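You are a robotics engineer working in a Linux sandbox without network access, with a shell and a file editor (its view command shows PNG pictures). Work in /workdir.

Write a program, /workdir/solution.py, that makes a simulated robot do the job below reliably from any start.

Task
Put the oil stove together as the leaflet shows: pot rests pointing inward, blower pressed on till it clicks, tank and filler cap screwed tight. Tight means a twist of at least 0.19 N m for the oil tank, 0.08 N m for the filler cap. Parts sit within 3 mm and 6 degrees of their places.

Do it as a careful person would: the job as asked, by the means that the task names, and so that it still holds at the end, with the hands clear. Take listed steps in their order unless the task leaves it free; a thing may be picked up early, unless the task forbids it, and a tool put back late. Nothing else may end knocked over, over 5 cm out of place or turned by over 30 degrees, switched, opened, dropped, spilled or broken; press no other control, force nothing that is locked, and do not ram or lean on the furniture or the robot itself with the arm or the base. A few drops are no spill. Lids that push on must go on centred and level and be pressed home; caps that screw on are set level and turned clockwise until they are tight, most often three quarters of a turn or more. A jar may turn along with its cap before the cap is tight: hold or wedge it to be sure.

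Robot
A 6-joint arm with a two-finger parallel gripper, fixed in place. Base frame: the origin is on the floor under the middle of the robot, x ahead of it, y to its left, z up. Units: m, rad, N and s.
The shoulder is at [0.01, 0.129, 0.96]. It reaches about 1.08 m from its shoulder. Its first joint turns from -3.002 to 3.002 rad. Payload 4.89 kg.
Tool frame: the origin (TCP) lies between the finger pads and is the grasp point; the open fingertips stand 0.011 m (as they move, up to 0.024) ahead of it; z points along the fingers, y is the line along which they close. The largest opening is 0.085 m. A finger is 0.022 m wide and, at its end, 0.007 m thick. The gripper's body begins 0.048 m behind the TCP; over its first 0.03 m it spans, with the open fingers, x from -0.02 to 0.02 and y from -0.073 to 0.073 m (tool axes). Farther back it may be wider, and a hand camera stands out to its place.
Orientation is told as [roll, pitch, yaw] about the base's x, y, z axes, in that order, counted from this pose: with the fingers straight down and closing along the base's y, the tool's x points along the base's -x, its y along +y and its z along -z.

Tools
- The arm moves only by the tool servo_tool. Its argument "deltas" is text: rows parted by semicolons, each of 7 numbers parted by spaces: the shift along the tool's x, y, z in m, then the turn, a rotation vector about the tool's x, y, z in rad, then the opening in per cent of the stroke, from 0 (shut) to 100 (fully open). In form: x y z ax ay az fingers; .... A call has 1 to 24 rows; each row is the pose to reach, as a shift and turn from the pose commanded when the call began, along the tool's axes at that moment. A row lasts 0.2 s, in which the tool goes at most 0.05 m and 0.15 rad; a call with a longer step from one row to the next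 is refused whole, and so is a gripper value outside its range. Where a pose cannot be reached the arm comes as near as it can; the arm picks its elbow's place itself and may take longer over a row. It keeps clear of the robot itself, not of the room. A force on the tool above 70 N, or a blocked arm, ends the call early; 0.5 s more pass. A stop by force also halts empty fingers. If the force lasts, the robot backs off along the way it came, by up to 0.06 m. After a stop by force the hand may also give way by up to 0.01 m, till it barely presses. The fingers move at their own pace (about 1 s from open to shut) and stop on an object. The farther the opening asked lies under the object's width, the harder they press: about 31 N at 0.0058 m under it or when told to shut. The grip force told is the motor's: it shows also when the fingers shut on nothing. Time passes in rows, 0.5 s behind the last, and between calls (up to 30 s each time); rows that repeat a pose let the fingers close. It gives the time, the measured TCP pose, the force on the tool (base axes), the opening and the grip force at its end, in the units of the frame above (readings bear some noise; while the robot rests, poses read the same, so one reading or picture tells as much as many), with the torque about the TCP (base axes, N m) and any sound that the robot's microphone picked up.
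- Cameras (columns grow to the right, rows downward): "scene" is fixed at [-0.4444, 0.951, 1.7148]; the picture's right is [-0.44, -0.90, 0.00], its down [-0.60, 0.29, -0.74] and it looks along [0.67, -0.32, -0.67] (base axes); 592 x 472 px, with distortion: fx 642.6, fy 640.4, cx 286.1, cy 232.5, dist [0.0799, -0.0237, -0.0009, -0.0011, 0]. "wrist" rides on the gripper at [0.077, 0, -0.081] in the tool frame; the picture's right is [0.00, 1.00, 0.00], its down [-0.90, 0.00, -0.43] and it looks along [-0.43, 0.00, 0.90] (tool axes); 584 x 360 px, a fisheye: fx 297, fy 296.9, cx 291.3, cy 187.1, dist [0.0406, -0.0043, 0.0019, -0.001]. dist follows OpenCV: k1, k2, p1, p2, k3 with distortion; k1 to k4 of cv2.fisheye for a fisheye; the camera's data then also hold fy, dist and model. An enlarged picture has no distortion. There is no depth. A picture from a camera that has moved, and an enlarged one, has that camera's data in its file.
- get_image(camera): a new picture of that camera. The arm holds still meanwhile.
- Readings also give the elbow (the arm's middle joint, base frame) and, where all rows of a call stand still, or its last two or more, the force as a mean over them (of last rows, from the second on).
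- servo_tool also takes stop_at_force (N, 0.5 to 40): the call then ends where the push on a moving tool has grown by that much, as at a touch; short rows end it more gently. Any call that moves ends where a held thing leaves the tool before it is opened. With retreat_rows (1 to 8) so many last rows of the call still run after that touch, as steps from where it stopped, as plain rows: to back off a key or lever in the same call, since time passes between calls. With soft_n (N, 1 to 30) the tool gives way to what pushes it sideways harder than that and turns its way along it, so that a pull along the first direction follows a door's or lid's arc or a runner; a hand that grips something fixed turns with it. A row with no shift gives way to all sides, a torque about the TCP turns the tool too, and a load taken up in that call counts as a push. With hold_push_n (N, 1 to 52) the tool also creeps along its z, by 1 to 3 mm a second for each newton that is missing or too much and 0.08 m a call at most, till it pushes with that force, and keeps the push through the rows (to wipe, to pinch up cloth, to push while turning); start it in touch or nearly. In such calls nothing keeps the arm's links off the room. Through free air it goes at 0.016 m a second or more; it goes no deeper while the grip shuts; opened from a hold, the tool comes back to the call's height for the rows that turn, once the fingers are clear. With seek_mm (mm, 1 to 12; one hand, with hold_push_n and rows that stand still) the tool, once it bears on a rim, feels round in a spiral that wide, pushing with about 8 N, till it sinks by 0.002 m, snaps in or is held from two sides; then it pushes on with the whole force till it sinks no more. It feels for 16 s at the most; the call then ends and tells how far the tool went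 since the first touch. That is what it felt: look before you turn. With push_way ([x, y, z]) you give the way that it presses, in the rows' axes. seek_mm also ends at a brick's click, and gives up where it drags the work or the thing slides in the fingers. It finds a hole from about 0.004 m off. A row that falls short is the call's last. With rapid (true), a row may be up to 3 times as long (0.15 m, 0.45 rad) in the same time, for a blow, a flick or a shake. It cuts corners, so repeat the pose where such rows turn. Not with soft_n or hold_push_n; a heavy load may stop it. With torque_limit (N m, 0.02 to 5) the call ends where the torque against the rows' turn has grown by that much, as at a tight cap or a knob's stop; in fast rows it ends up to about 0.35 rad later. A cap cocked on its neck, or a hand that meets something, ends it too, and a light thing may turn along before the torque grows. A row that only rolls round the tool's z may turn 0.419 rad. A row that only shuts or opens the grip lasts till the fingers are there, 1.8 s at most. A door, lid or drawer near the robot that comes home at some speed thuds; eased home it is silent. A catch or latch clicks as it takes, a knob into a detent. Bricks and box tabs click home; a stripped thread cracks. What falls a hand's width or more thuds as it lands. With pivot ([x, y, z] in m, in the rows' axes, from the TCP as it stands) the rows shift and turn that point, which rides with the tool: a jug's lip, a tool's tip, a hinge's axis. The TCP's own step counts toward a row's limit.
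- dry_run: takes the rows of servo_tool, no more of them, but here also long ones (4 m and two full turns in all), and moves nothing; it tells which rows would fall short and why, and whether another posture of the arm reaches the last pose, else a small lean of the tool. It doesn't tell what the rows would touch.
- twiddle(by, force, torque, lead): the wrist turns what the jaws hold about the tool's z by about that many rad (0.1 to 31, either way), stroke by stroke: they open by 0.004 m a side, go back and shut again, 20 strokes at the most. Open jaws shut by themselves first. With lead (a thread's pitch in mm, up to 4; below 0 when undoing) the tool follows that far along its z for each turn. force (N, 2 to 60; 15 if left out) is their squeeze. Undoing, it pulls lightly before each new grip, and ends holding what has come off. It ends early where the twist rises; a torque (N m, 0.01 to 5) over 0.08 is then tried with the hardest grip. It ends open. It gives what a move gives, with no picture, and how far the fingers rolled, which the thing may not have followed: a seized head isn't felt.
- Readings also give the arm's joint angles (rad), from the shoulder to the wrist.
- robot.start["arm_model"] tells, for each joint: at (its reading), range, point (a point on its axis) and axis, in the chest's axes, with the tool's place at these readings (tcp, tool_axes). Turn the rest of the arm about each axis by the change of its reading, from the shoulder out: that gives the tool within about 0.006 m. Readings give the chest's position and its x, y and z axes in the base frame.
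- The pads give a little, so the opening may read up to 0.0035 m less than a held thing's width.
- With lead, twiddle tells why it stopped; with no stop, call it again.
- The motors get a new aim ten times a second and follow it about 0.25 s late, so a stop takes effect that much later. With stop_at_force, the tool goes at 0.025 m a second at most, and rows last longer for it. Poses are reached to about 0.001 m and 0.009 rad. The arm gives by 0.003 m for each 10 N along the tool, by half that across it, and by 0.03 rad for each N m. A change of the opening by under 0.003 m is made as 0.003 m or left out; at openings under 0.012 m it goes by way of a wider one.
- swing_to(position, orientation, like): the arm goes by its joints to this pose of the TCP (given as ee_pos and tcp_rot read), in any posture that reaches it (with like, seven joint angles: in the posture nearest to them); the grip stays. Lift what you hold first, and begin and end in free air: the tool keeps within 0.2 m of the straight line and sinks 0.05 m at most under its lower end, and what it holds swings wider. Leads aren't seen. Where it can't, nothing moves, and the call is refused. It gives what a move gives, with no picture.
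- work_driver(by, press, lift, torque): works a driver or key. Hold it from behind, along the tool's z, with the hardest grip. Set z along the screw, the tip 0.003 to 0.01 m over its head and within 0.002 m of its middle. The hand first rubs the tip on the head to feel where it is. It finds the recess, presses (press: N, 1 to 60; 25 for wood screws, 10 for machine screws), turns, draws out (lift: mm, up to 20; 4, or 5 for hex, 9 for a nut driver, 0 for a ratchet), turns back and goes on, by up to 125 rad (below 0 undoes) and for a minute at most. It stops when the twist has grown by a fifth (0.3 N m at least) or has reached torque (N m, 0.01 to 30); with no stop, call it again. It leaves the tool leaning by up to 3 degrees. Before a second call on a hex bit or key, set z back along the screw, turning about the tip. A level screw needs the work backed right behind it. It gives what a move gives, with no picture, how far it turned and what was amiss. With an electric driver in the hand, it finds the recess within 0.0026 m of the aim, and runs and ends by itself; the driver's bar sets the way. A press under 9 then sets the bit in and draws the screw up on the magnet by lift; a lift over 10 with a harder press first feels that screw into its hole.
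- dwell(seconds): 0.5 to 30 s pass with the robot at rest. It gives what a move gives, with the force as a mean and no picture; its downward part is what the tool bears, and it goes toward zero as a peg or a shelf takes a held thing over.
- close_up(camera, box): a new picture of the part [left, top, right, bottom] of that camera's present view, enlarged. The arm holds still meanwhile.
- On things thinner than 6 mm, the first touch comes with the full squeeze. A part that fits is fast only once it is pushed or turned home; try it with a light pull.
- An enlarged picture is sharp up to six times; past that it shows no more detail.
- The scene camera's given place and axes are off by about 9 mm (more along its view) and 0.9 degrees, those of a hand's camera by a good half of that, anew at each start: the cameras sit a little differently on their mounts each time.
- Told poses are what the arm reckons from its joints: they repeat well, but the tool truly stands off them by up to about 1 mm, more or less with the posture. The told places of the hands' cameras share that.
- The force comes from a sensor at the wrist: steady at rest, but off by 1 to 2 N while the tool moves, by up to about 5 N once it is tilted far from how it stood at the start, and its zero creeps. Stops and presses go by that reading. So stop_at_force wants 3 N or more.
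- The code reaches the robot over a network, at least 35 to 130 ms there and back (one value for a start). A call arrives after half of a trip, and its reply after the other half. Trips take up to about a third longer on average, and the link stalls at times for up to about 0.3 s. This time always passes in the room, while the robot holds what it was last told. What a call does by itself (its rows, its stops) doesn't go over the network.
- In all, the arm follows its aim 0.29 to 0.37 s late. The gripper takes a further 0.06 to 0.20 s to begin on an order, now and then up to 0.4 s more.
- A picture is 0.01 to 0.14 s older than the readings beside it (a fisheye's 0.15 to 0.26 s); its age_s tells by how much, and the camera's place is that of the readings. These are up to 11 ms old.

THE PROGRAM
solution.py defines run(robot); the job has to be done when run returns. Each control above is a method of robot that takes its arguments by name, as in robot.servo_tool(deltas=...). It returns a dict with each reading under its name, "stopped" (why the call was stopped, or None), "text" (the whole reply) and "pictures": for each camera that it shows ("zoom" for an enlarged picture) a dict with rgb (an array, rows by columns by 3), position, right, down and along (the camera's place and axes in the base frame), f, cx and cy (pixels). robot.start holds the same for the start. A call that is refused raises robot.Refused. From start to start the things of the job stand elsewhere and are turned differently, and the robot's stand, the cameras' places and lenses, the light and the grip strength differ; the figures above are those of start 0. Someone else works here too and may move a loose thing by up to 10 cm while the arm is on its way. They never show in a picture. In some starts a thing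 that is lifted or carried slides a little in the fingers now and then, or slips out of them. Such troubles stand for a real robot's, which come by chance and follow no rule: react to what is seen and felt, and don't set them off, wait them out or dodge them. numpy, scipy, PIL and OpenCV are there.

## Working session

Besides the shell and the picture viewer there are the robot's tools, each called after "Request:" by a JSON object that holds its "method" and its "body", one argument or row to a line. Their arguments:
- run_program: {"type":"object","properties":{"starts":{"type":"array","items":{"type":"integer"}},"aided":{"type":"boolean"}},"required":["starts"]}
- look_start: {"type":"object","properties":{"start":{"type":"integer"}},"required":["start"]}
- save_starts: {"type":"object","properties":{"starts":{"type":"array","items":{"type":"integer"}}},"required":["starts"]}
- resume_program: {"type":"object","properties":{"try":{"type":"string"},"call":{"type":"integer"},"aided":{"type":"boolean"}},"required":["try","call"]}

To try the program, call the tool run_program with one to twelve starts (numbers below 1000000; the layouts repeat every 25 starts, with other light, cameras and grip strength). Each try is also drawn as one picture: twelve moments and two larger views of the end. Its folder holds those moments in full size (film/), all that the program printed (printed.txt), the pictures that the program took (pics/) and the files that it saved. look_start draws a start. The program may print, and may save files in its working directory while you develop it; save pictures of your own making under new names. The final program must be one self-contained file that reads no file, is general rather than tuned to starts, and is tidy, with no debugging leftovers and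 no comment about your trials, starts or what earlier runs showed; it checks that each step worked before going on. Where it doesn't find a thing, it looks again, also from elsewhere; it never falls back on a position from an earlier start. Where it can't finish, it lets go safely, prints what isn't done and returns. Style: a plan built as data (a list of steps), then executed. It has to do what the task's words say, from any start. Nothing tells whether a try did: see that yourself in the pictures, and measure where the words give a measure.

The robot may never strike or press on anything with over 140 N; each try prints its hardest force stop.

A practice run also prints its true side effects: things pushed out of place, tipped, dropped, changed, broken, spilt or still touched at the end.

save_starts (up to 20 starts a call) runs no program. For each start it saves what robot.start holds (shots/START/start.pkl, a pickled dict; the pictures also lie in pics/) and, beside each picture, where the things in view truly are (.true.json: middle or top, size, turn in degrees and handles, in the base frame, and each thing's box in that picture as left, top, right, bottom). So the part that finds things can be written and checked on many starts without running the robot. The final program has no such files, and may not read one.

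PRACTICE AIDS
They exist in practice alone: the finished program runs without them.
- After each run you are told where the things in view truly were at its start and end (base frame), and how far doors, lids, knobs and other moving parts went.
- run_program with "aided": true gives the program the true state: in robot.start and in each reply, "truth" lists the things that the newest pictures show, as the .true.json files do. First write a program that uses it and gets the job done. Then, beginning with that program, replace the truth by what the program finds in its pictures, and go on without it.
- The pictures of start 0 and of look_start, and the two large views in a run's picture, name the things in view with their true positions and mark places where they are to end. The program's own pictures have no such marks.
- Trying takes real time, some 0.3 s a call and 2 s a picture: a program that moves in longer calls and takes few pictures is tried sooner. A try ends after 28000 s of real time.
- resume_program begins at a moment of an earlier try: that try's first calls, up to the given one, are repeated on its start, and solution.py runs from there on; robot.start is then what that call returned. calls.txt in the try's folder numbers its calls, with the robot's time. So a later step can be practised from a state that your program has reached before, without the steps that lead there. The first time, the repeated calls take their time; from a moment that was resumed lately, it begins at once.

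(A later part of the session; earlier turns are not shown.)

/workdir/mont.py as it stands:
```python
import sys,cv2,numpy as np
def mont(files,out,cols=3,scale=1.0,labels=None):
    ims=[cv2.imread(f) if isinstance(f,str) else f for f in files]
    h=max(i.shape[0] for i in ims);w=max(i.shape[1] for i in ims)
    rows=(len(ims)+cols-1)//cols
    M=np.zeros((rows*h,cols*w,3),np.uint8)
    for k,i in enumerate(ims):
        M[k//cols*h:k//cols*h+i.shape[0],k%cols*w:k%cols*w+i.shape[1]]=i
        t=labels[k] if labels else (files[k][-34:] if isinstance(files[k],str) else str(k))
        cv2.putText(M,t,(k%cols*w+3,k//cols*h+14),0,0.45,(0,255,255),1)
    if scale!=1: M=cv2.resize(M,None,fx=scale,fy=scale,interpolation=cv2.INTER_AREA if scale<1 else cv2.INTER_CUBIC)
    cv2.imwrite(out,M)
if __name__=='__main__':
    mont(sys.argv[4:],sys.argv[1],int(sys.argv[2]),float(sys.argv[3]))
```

Request:
{"method": "run_program", "body": {
  "starts": [0,21,18,12],
  "aided": true
}}

```text
start 0: the program ran to its end; ended at 21 s after 18 calls; force stops 0; side effects: none; picture: runs/008_start0/film.png
truly, at the start (base frame, m): stove base middle [0.525, 0.53, 0.791], turned -45.0 degrees; air riser middle [0.301, 0.508, 0.775], turned -93.0 degrees; brass burner head middle [0.297, 0.662, 0.753], turned -58.0 degrees; flame sleeve middle [0.474, 0.929, 0.794], turned -157.0 degrees; pot rest middle [0.78, 0.203, 0.795], turned -69.0 degrees; pot rest middle [0.65, 0.653, 0.795], turned -173.0 degrees; pot rest middle [0.584, 0.25, 0.795], turned -86.0 degrees; pot rest middle [0.742, 0.415, 0.795], turned -113.0 degrees; battery blower middle [0.396, 0.807, 0.767], turned -130.0 degrees; oil tank middle [0.253, 0.882, 0.768], turned 147.0 degrees;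 filler cap middle [0.503, 0.331, 0.747], turned 176.0 degrees
truly, at the end (base frame, m): stove base middle [0.525, 0.53, 0.791], turned -45.0 degrees; air riser middle [0.301, 0.508, 0.775], turned -93.0 degrees; brass burner head middle [0.297, 0.662, 0.753], turned -58.0 degrees; flame sleeve middle [0.474, 0.929, 0.794], turned -157.0 degrees; pot rest middle [0.78, 0.203, 0.795], turned -69.0 degrees; pot rest middle [0.65, 0.653, 0.795], turned -173.0 degrees; pot rest middle [0.584, 0.25, 0.795], turned -86.0 degrees; pot rest middle [0.742, 0.415, 0.795], turned -113.0 degrees; battery blower middle [0.396, 0.807, 0.767], turned -130.0 degrees; oil tank middle [0.253, 0.882, 0.768], turned 147.0 degrees; filler cap middle [0.503, 0.331, 0.747], turned 176.0 degrees

start 21: the program ran to its end; ended at 23 s after 18 calls; force stops 0; side effects: none; picture: runs/008_start21/film.png
truly, at the start (base frame, m): stove base middle [0.597, 0.547, 0.791], turned -43.0 degrees; air riser middle [0.303, 0.619, 0.775], turned 10.0 degrees; brass burner head middle [0.557, 0.83, 0.753], turned 57.0 degrees; flame sleeve middle [0.392, 0.78, 0.794], turned -126.0 degrees; pot rest middle [0.673, 0.224, 0.795], turned -24.0 degrees; pot rest middle [0.912, 0.25, 0.795], turned -142.0 degrees; pot rest middle [0.783, 0.139, 0.795], turned 57.0 degrees; pot rest middle [0.754, 0.638, 0.795], turned 16.0 degrees; battery blower middle [0.415, 0.442, 0.767], turned 43.0 degrees; oil tank middle [0.197, 0.766, 0.768], turned -101.0 degrees; filler cap middle [0.578, 0.336, 0.747], turned -64.0 degrees
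truly, at the end (base frame, m): stove base middle [0.597, 0.547, 0.791], turned -43.0 degrees; air riser middle [0.303, 0.619, 0.775], turned 10.0 degrees; brass burner head middle [0.557, 0.83, 0.753], turned 57.0 degrees; flame sleeve middle [0.392, 0.78, 0.794], turned -126.0 degrees; pot rest middle [0.673, 0.224, 0.795], turned -24.0 degrees; pot rest middle [0.912, 0.25, 0.795], turned -142.0 degrees; pot rest middle [0.783, 0.139, 0.795], turned 57.0 degrees; pot rest middle [0.754, 0.638, 0.795], turned 16.0 degrees; battery blower middle [0.415, 0.442, 0.767], turned 43.0 degrees; oil tank middle [0.197, 0.766, 0.768], turned -101.0 degrees; filler cap middle [0.578, 0.336, 0.747], turned -64.0 degrees

start 18: the program ran to its end; ended at 22 s after 18 calls; force stops 0; side effects: none; picture: runs/008_start18/film.png
truly, at the start (base frame, m): stove base middle [0.658, 0.487, 0.791], turned 46.0 degrees; air riser middle [0.347, 0.861, 0.775], turned 77.0 degrees; brass burner head middle [0.378, 0.65, 0.753], turned 128.0 degrees; flame sleeve middle [0.563, 0.752, 0.794], turned -10.0 degrees; pot rest middle [0.783, 0.391, 0.795], turned -147.0 degrees; pot rest middle [0.673, 0.239, 0.795], turned 90.0 degrees; pot rest middle [0.904, 0.208, 0.795], turned -128.0 degrees; pot rest middle [0.808, 0.238, 0.795], turned -110.0 degrees; battery blower middle [0.237, 0.794, 0.767], turned 33.0 degrees; oil tank middle [0.408, 0.534, 0.768], turned -67.0 degrees; filler cap middle [0.708, 0.303, 0.747], turned 131.0 degrees
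truly, at the end (base frame, m): stove base middle [0.658, 0.487, 0.791], turned 46.0 degrees; air riser middle [0.347, 0.861, 0.775], turned 77.0 degrees; brass burner head middle [0.378, 0.65, 0.753], turned 128.0 degrees; flame sleeve middle [0.563, 0.752, 0.794], turned -10.0 degrees; pot rest middle [0.783, 0.391, 0.795], turned -147.0 degrees; pot rest middle [0.673, 0.239, 0.795], turned 90.0 degrees; pot rest middle [0.904, 0.208, 0.795], turned -128.0 degrees; pot rest middle [0.808, 0.238, 0.795], turned -110.0 degrees; battery blower middle [0.237, 0.794, 0.767], turned 33.0 degrees; oil tank middle [0.408, 0.534, 0.768], turned -67.0 degrees; filler cap middle [0.708, 0.303, 0.747], turned 131.0 degrees

start 12: the program ran to its end; ended at 21 s after 18 calls; force stops 0; side effects: none; picture: runs/008_start12/film.png
truly, at the start (base frame, m): stove base middle [0.72, -0.326, 0.791], turned -133.0 degrees; air riser middle [0.826, -0.032, 0.775], turned 147.0 degrees; brass burner head middle [0.674, -0.132, 0.753], turned 175.0 degrees; flame sleeve middle [0.904, -0.109, 0.794], turned -56.0 degrees; pot rest middle [0.52, -0.753, 0.795], turned 100.0 degrees; pot rest middle [0.34, -0.572, 0.795], turned 0.0 degrees; pot rest middle [0.363, -0.396, 0.795], turned -177.0 degrees; pot rest middle [0.587, -0.566, 0.795], turned 140.0 degrees; battery blower middle [0.869, 0.085, 0.767], turned -34.0 degrees; oil tank middle [1.104, -0.246, 0.768], turned 27.0 degrees; filler cap middle [0.489, -0.306, 0.747], turned -132.0 degrees; pot rest block middle [0.451, -0.535, 0.758], turned -45.0 degrees
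truly, at the end (base frame, m): stove base middle [0.72, -0.326, 0.791], turned -133.0 degrees; air riser middle [0.826, -0.032, 0.775], turned 147.0 degrees; brass burner head middle [0.674, -0.132, 0.753], turned 175.0 degrees; flame sleeve middle [0.904, -0.109, 0.794], turned -56.0 degrees; pot rest middle [0.52, -0.753, 0.795], turned 100.0 degrees; pot rest middle [0.34, -0.572, 0.795], turned 0.0 degrees; pot rest middle [0.363, -0.396, 0.795], turned -177.0 degrees; pot rest middle [0.587, -0.566, 0.795], turned 140.0 degrees; battery blower middle [0.869, 0.085, 0.767], turned -34.0 degrees; oil tank middle [1.104, -0.246, 0.768], turned 27.0 degrees; filler cap middle [0.489, -0.306, 0.747], turned -132.0 degrees
```

```bash
cd /workdir; rm -f v/*.png; python3 - <<'E'
import pickle,glob,cv2
from mont import mont
ims=[]
for f in sorted(glob.glob('runs/*/survey.pkl')):
    P=pickle.load(open(f,'rb'))['pics'];ims+=[P[i]['rgb'][...,::-1] for i in (0,3,4,7,8)]
print(P[0]['f'],P[0]['cy'])
mont(ims,'v/a.png',5,0.6)
E
```

```text
364.1 398.0
```

View /workdir/v/a.png

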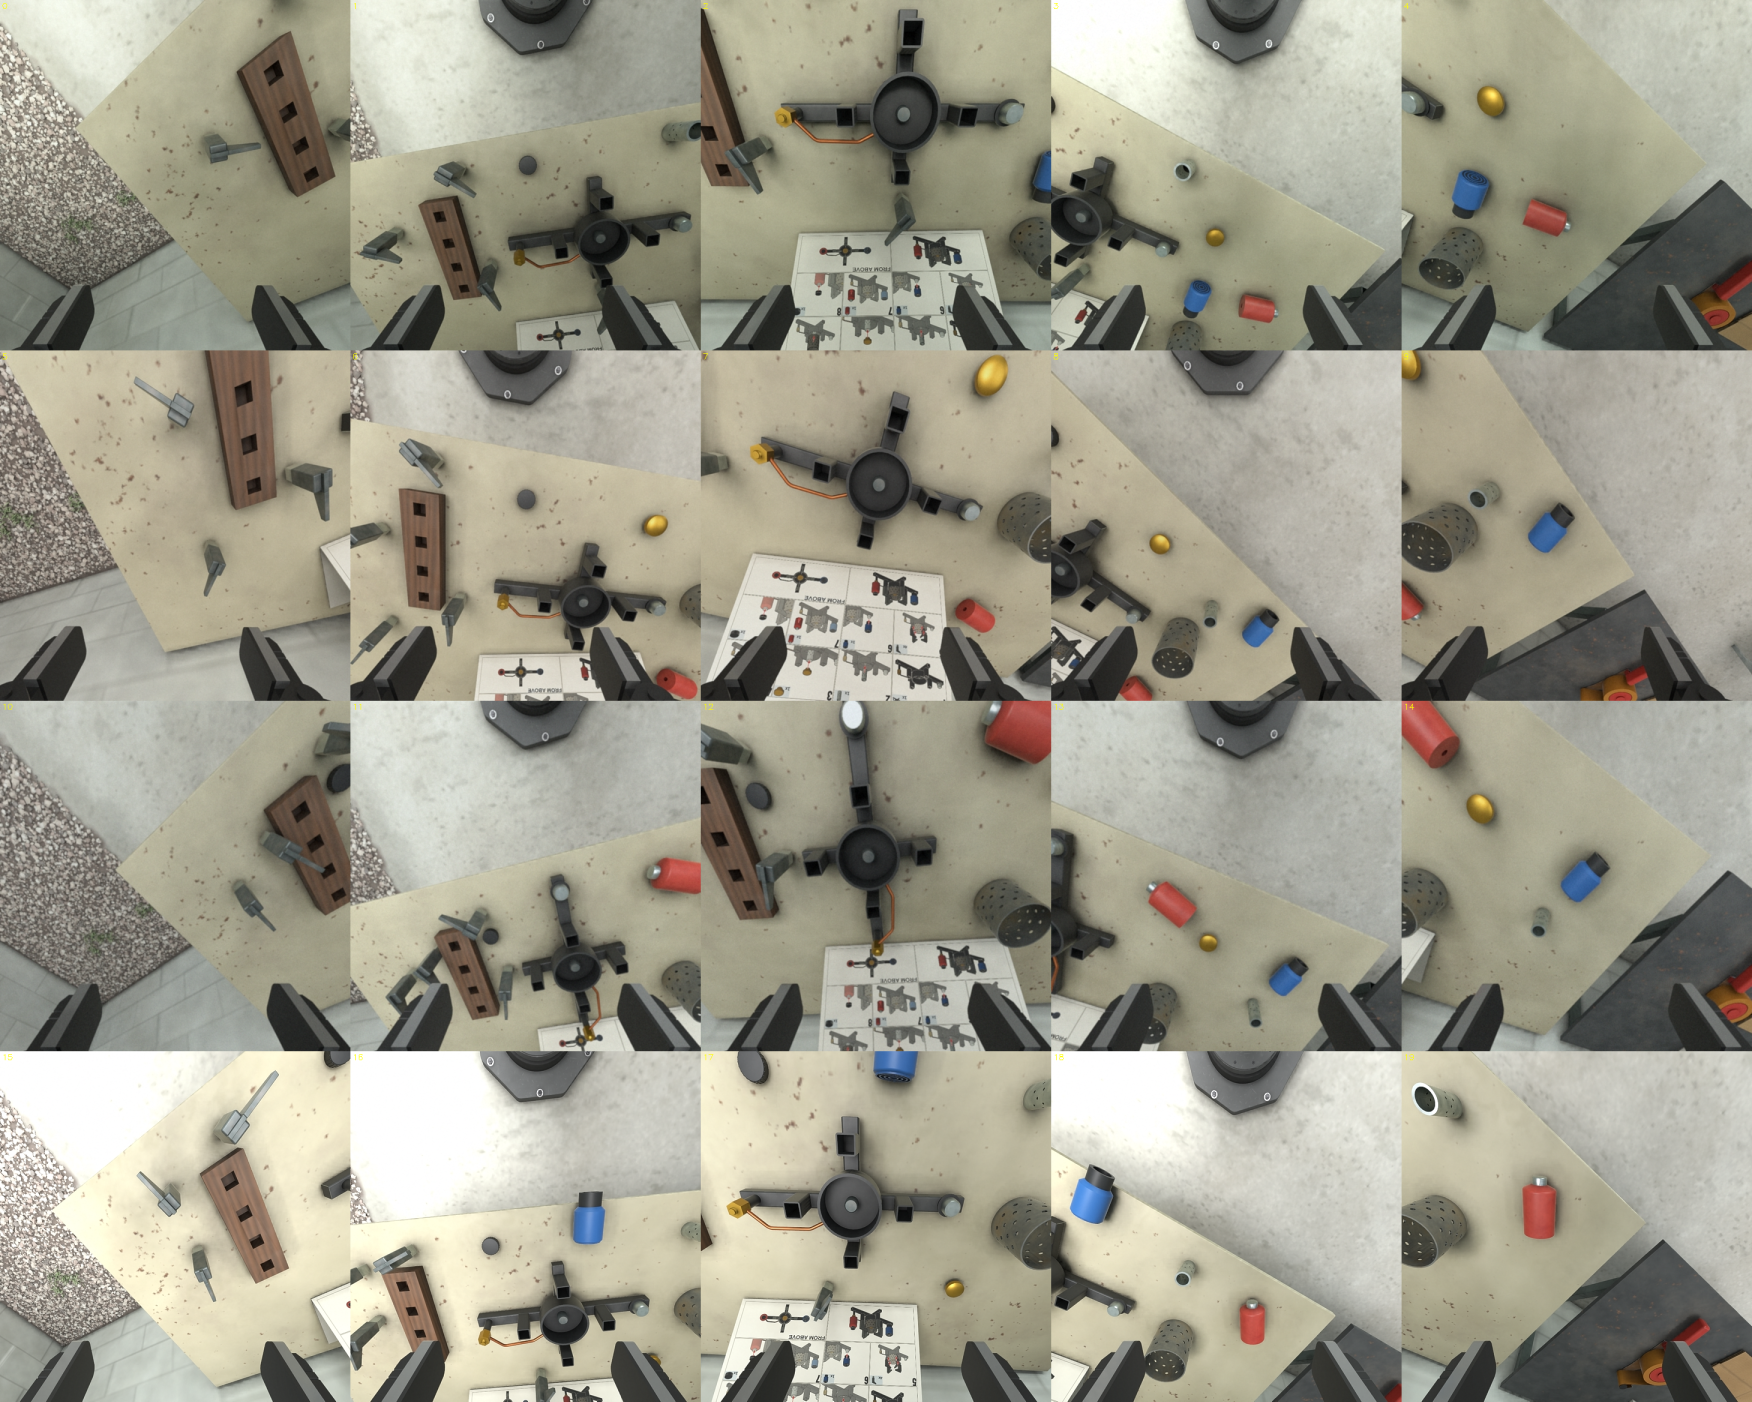

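Request:
{"method": "run_program", "body": {
  "starts": [7,10,14,22],
  "aided": true
}}

```text
start 7: the program ran to its end; ended at 18 s after 18 calls; force stops 0; side effects: none; picture: runs/009_start7/film.png
truly, at the start (base frame, m): stove base middle [0.391, -0.681, 0.791], turned 179.0 degrees; air riser middle [0.831, -0.496, 0.775], turned 126.0 degrees; brass burner head middle [0.74, -0.494, 0.753], turned -178.0 degrees; flame sleeve middle [0.671, -0.732, 0.794], turned -13.0 degrees; pot rest middle [0.121, -0.821, 0.795], turned 145.0 degrees; pot rest middle [0.212, -0.845, 0.795], turned 148.0 degrees; pot rest middle [0.02, -0.818, 0.795], turned -20.0 degrees; pot rest middle [0.057, -0.508, 0.795], turned 3.0 degrees; battery blower middle [0.473, -0.49, 0.767], turned -121.0 degrees; oil tank middle [0.71, -0.622, 0.768], turned 10.0 degrees; filler cap middle [0.201, -0.489, 0.747], turned -82.0 degrees; pot rest block middle [0.061, -0.638, 0.758], turned -75.0 degrees
truly, at the end (base frame, m): stove base middle [0.391, -0.681, 0.791], turned 179.0 degrees; air riser middle [0.831, -0.496, 0.775], turned 126.0 degrees; brass burner head middle [0.74, -0.494, 0.753], turned -178.0 degrees; flame sleeve middle [0.671, -0.732, 0.794], turned -13.0 degrees; pot rest middle [0.121, -0.821, 0.795], turned 145.0 degrees; pot rest middle [0.212, -0.845, 0.795], turned 148.0 degrees; pot rest middle [0.02, -0.818, 0.795], turned -20.0 degrees; battery blower middle [0.473, -0.49, 0.767], turned -121.0 degrees; oil tank middle [0.71, -0.622, 0.768], turned 10.0 degrees

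start 10: the program ran to its end; ended at 20 s after 18 calls; force stops 0; side effects: none; picture: runs/009_start10/film.png
truly, at the start (base frame, m): stove base middle [0.709, -0.165, 0.791], turned -134.0 degrees; air riser middle [0.815, 0.071, 0.775], turned -118.0 degrees; brass burner head middle [0.926, -0.043, 0.753], turned -156.0 degrees; flame sleeve middle [0.996, 0.024, 0.794], turned 138.0 degrees; pot rest middle [0.527, -0.072, 0.795], turned -88.0 degrees; pot rest middle [0.419, -0.23, 0.795], turned 30.0 degrees; pot rest middle [0.672, -0.547, 0.795], turned -83.0 degrees; pot rest middle [0.285, -0.4, 0.795], turned -103.0 degrees; battery blower middle [0.927, 0.172, 0.767], turned 76.0 degrees; oil tank middle [0.671, 0.07, 0.768], turned -161.0 degrees; filler cap middle [0.536, -0.353, 0.747], turned 120.0 degrees; pot rest block middle [0.451, -0.394, 0.758], turned -45.0 degrees
truly, at the end (base frame, m): stove base middle [0.709, -0.165, 0.791], turned -134.0 degrees; air riser middle [0.815, 0.071, 0.775], turned -118.0 degrees; brass burner head middle [0.926, -0.043, 0.753], turned -156.0 degrees; flame sleeve middle [0.996, 0.024, 0.794], turned 138.0 degrees; pot rest middle [0.527, -0.072, 0.795], turned -88.0 degrees; pot rest middle [0.419, -0.23, 0.795], turned 30.0 degrees; pot rest middle [0.672, -0.547, 0.795], turned -83.0 degrees; pot rest middle [0.285, -0.4, 0.795], turned -103.0 degrees; battery blower middle [0.927, 0.172, 0.767], turned 76.0 degrees; oil tank middle [0.671, 0.07, 0.768], turned -161.0 degrees; filler cap middle [0.536, -0.353, 0.747], turned 120.0 degrees

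start 14: the program ran to its end; ended at 20 s after 18 calls; force stops 0; side effects: none; picture: runs/009_start14/film.png
truly, at the start (base frame, m): stove base middle [0.424, 0.581, 0.791], turned 44.0 degrees; air riser middle [0.409, 0.859, 0.775], turned -3.0 degrees; brass burner head middle [0.181, 0.643, 0.753], turned -53.0 degrees; flame sleeve middle [0.185, 0.846, 0.794], turned -126.0 degrees; pot rest middle [0.585, 0.369, 0.795], turned 156.0 degrees; pot rest middle [0.565, 0.269, 0.795], turned 109.0 degrees; pot rest middle [0.544, 0.464, 0.795], turned 77.0 degrees; pot rest middle [0.692, 0.141, 0.795], turned -140.0 degrees; battery blower middle [0.156, 0.568, 0.767], turned -50.0 degrees; oil tank middle [0.301, 0.723, 0.768], turned 147.0 degrees; filler cap middle [0.64, 0.399, 0.747], turned 43.0 degrees; pot rest block middle [0.712, 0.274, 0.758], turned 45.0 degrees
truly, at the end (base frame, m): stove base middle [0.424, 0.581, 0.791], turned 44.0 degrees; air riser middle [0.409, 0.859, 0.775], turned -3.0 degrees; brass burner head middle [0.181, 0.643, 0.753], turned -53.0 degrees; flame sleeve middle [0.185, 0.846, 0.794], turned -126.0 degrees; pot rest middle [0.585, 0.369, 0.795], turned 156.0 degrees; pot rest middle [0.565, 0.269, 0.795], turned 109.0 degrees; pot rest middle [0.544, 0.464, 0.795], turned 77.0 degrees; pot rest middle [0.692, 0.141, 0.795], turned -140.0 degrees; battery blower middle [0.156, 0.568, 0.767], turned -50.0 degrees; oil tank middle [0.301, 0.723, 0.768], turned 147.0 degrees; filler cap middle [0.64, 0.399, 0.747], turned 43.0 degrees

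start 22: the program ran to its end; ended at 23 s after 18 calls; force stops 0; side effects: none; picture: runs/009_start22/film.png
truly, at the start (base frame, m): stove base middle [0.525, 0.539, 0.791], turned -45.0 degrees; air riser middle [0.597, 0.758, 0.775], turned 153.0 degrees; brass burner head middle [0.204, 0.681, 0.753], turned 146.0 degrees; flame sleeve middle [0.5, 0.945, 0.794], turned -101.0 degrees; pot rest middle [0.73, 0.588, 0.795], turned 42.0 degrees; pot rest middle [0.804, 0.217, 0.795], turned 106.0 degrees; pot rest middle [0.495, 0.339, 0.795], turned -37.0 degrees; pot rest middle [0.785, 0.537, 0.795], turned -167.0 degrees; battery blower middle [0.348, 0.725, 0.767], turned -102.0 degrees; oil tank middle [0.202, 0.812, 0.768], turned -40.0 degrees; filler cap middle [0.661, 0.326, 0.747], turned -147.0 degrees
truly, at the end (base frame, m): stove base middle [0.525, 0.539, 0.791], turned -45.0 degrees; air riser middle [0.597, 0.758, 0.775], turned 153.0 degrees; brass burner head middle [0.204, 0.681, 0.753], turned 146.0 degrees; flame sleeve middle [0.5, 0.945, 0.794], turned -101.0 degrees; pot rest middle [0.73, 0.588, 0.795], turned 42.0 degrees; pot rest middle [0.804, 0.217, 0.795], turned 106.0 degrees; pot rest middle [0.495, 0.339, 0.795], turned -37.0 degrees; pot rest middle [0.785, 0.537, 0.795], turned -167.0 degrees; battery blower middle [0.348, 0.725, 0.767], turned -102.0 degrees; oil tank middle [0.202, 0.812, 0.768], turned -40.0 degrees; filler cap middle [0.661, 0.326, 0.747], turned -147.0 degrees
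```

```bash
cd /workdir; rm -f v/*.png; python3 - <<'E'
import pickle,glob,cv2,numpy as np
from mont import mont
np.set_printoptions(precision=2,suppress=True,linewidth=200)
def project(p,P):
    d=np.atleast_2d(P)-p['position'];x=d@p['right'];y=d@p['down'];z=d@p['along']
    return np.c_[p['f']*x/z+p['cx'],p['f']*y/z+p['cy']]
ims=[];S={}
for f in sorted(glob.glob('runs/*/survey.pkl')):
    D=pickle.load(open(f,'rb'));P=D['pics']
    tr=D['start']['truth']
    for i,p in enumerate(P):
        L=np.log(cv2.GaussianBlur(p['rgb'].astype(np.float32),(0,0),1)+8)
        F=np.dstack([L[...,0]-L[...,1],L[...,2]-L[...,1],L[...,1]])
        m=(F[...,1]<-0.13)&(F[...,1]>-0.45)&(abs(F[...,0])<0.15)
        t=np.median(F[m],0);F=F-t
        if i==4: print(f[5:17],t,F[m].std(0))
        for th in tr:
            uv=project(p,th['centre'])[0].astype(int)
            if uv.min()>10 and uv[0]<574 and uv[1]<470: S.setdefault(th['name'],[]).append(np.median(F[uv[1]-3:uv[1]+4,uv[0]-3:uv[0]+4].reshape(-1,3),0))
        if i in(3,7) and len(ims)<10: ims.append(np.clip(np.dstack([128+F[...,1]*600,128+F[...,2]*100,128+F[...,0]*600]),0,255).astype(np.uint8))
for k,v in S.items(): print(k,len(v),np.percentile(v,[5,50,95],axis=0).T.round(2).tolist())
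mont(ims,'v/a.png',5,0.6)
E
```

```text
008_start0/s [ 0.01 -0.17  5.1 ] [0.02 0.02 0.24]
008_start12/ [ 0.04 -0.15  5.17] [0.01 0.01 0.17]
008_start18/ [ 0.02 -0.15  5.04] [0.02 0.01 0.22]
008_start21/ [ 0.03 -0.14  5.22] [0.01 0.02 0.2 ]
009_start10/ [ 0.03 -0.14  5.  ] [0.02 0.02 0.27]
009_start14/ [ 0.04 -0.16  5.29] [0.01 0.01 0.2 ]
009_start22/ [ 0.01 -0.14  4.82] [0.04 0.04 0.21]
009_start7/s [ 0.03 -0.17  5.29] [0.01 0.02 0.21]
pot rest 96 [[-0.09, -0.04, 0.0], [-0.01, 0.03, 0.13], [-0.84, -0.35, 0.19]]
filler cap 33 [[-0.12, -0.05, -0.04], [0.14, 0.15, 0.19], [-0.97, -0.7, -0.22]]
stove base 42 [[-0.12, -0.08, -0.05], [0.12, 0.13, 0.16], [-1.17, -0.49, -0.01]]
air riser 25 [[-0.1, -0.06, -0.04], [-0.01, 0.02, 0.12], [-1.12, -0.3, 0.05]]
flame sleeve 21 [[-0.05, -0.02, 0.02], [-0.01, 0.04, 0.08], [-0.91, -0.61, -0.26]]
brass burner head 30 [[0.08, 0.18, 0.2], [-0.76, -0.73, -0.54], [-0.39, -0.05, 0.38]]
battery blower 28 [[-0.56, -0.48, -0.35], [0.48, 0.55, 0.58], [-0.51, -0.38, 0.01]]
oil tank 27 [[0.56, 0.7, 0.8], [0.01, 0.05, 0.09], [-0.84, -0.58, -0.3]]
pot rest block 16 [[-0.02, 0.17, 0.19], [-0.05, -0.03, 0.09], [-0.64, -0.58, -0.52]]
```

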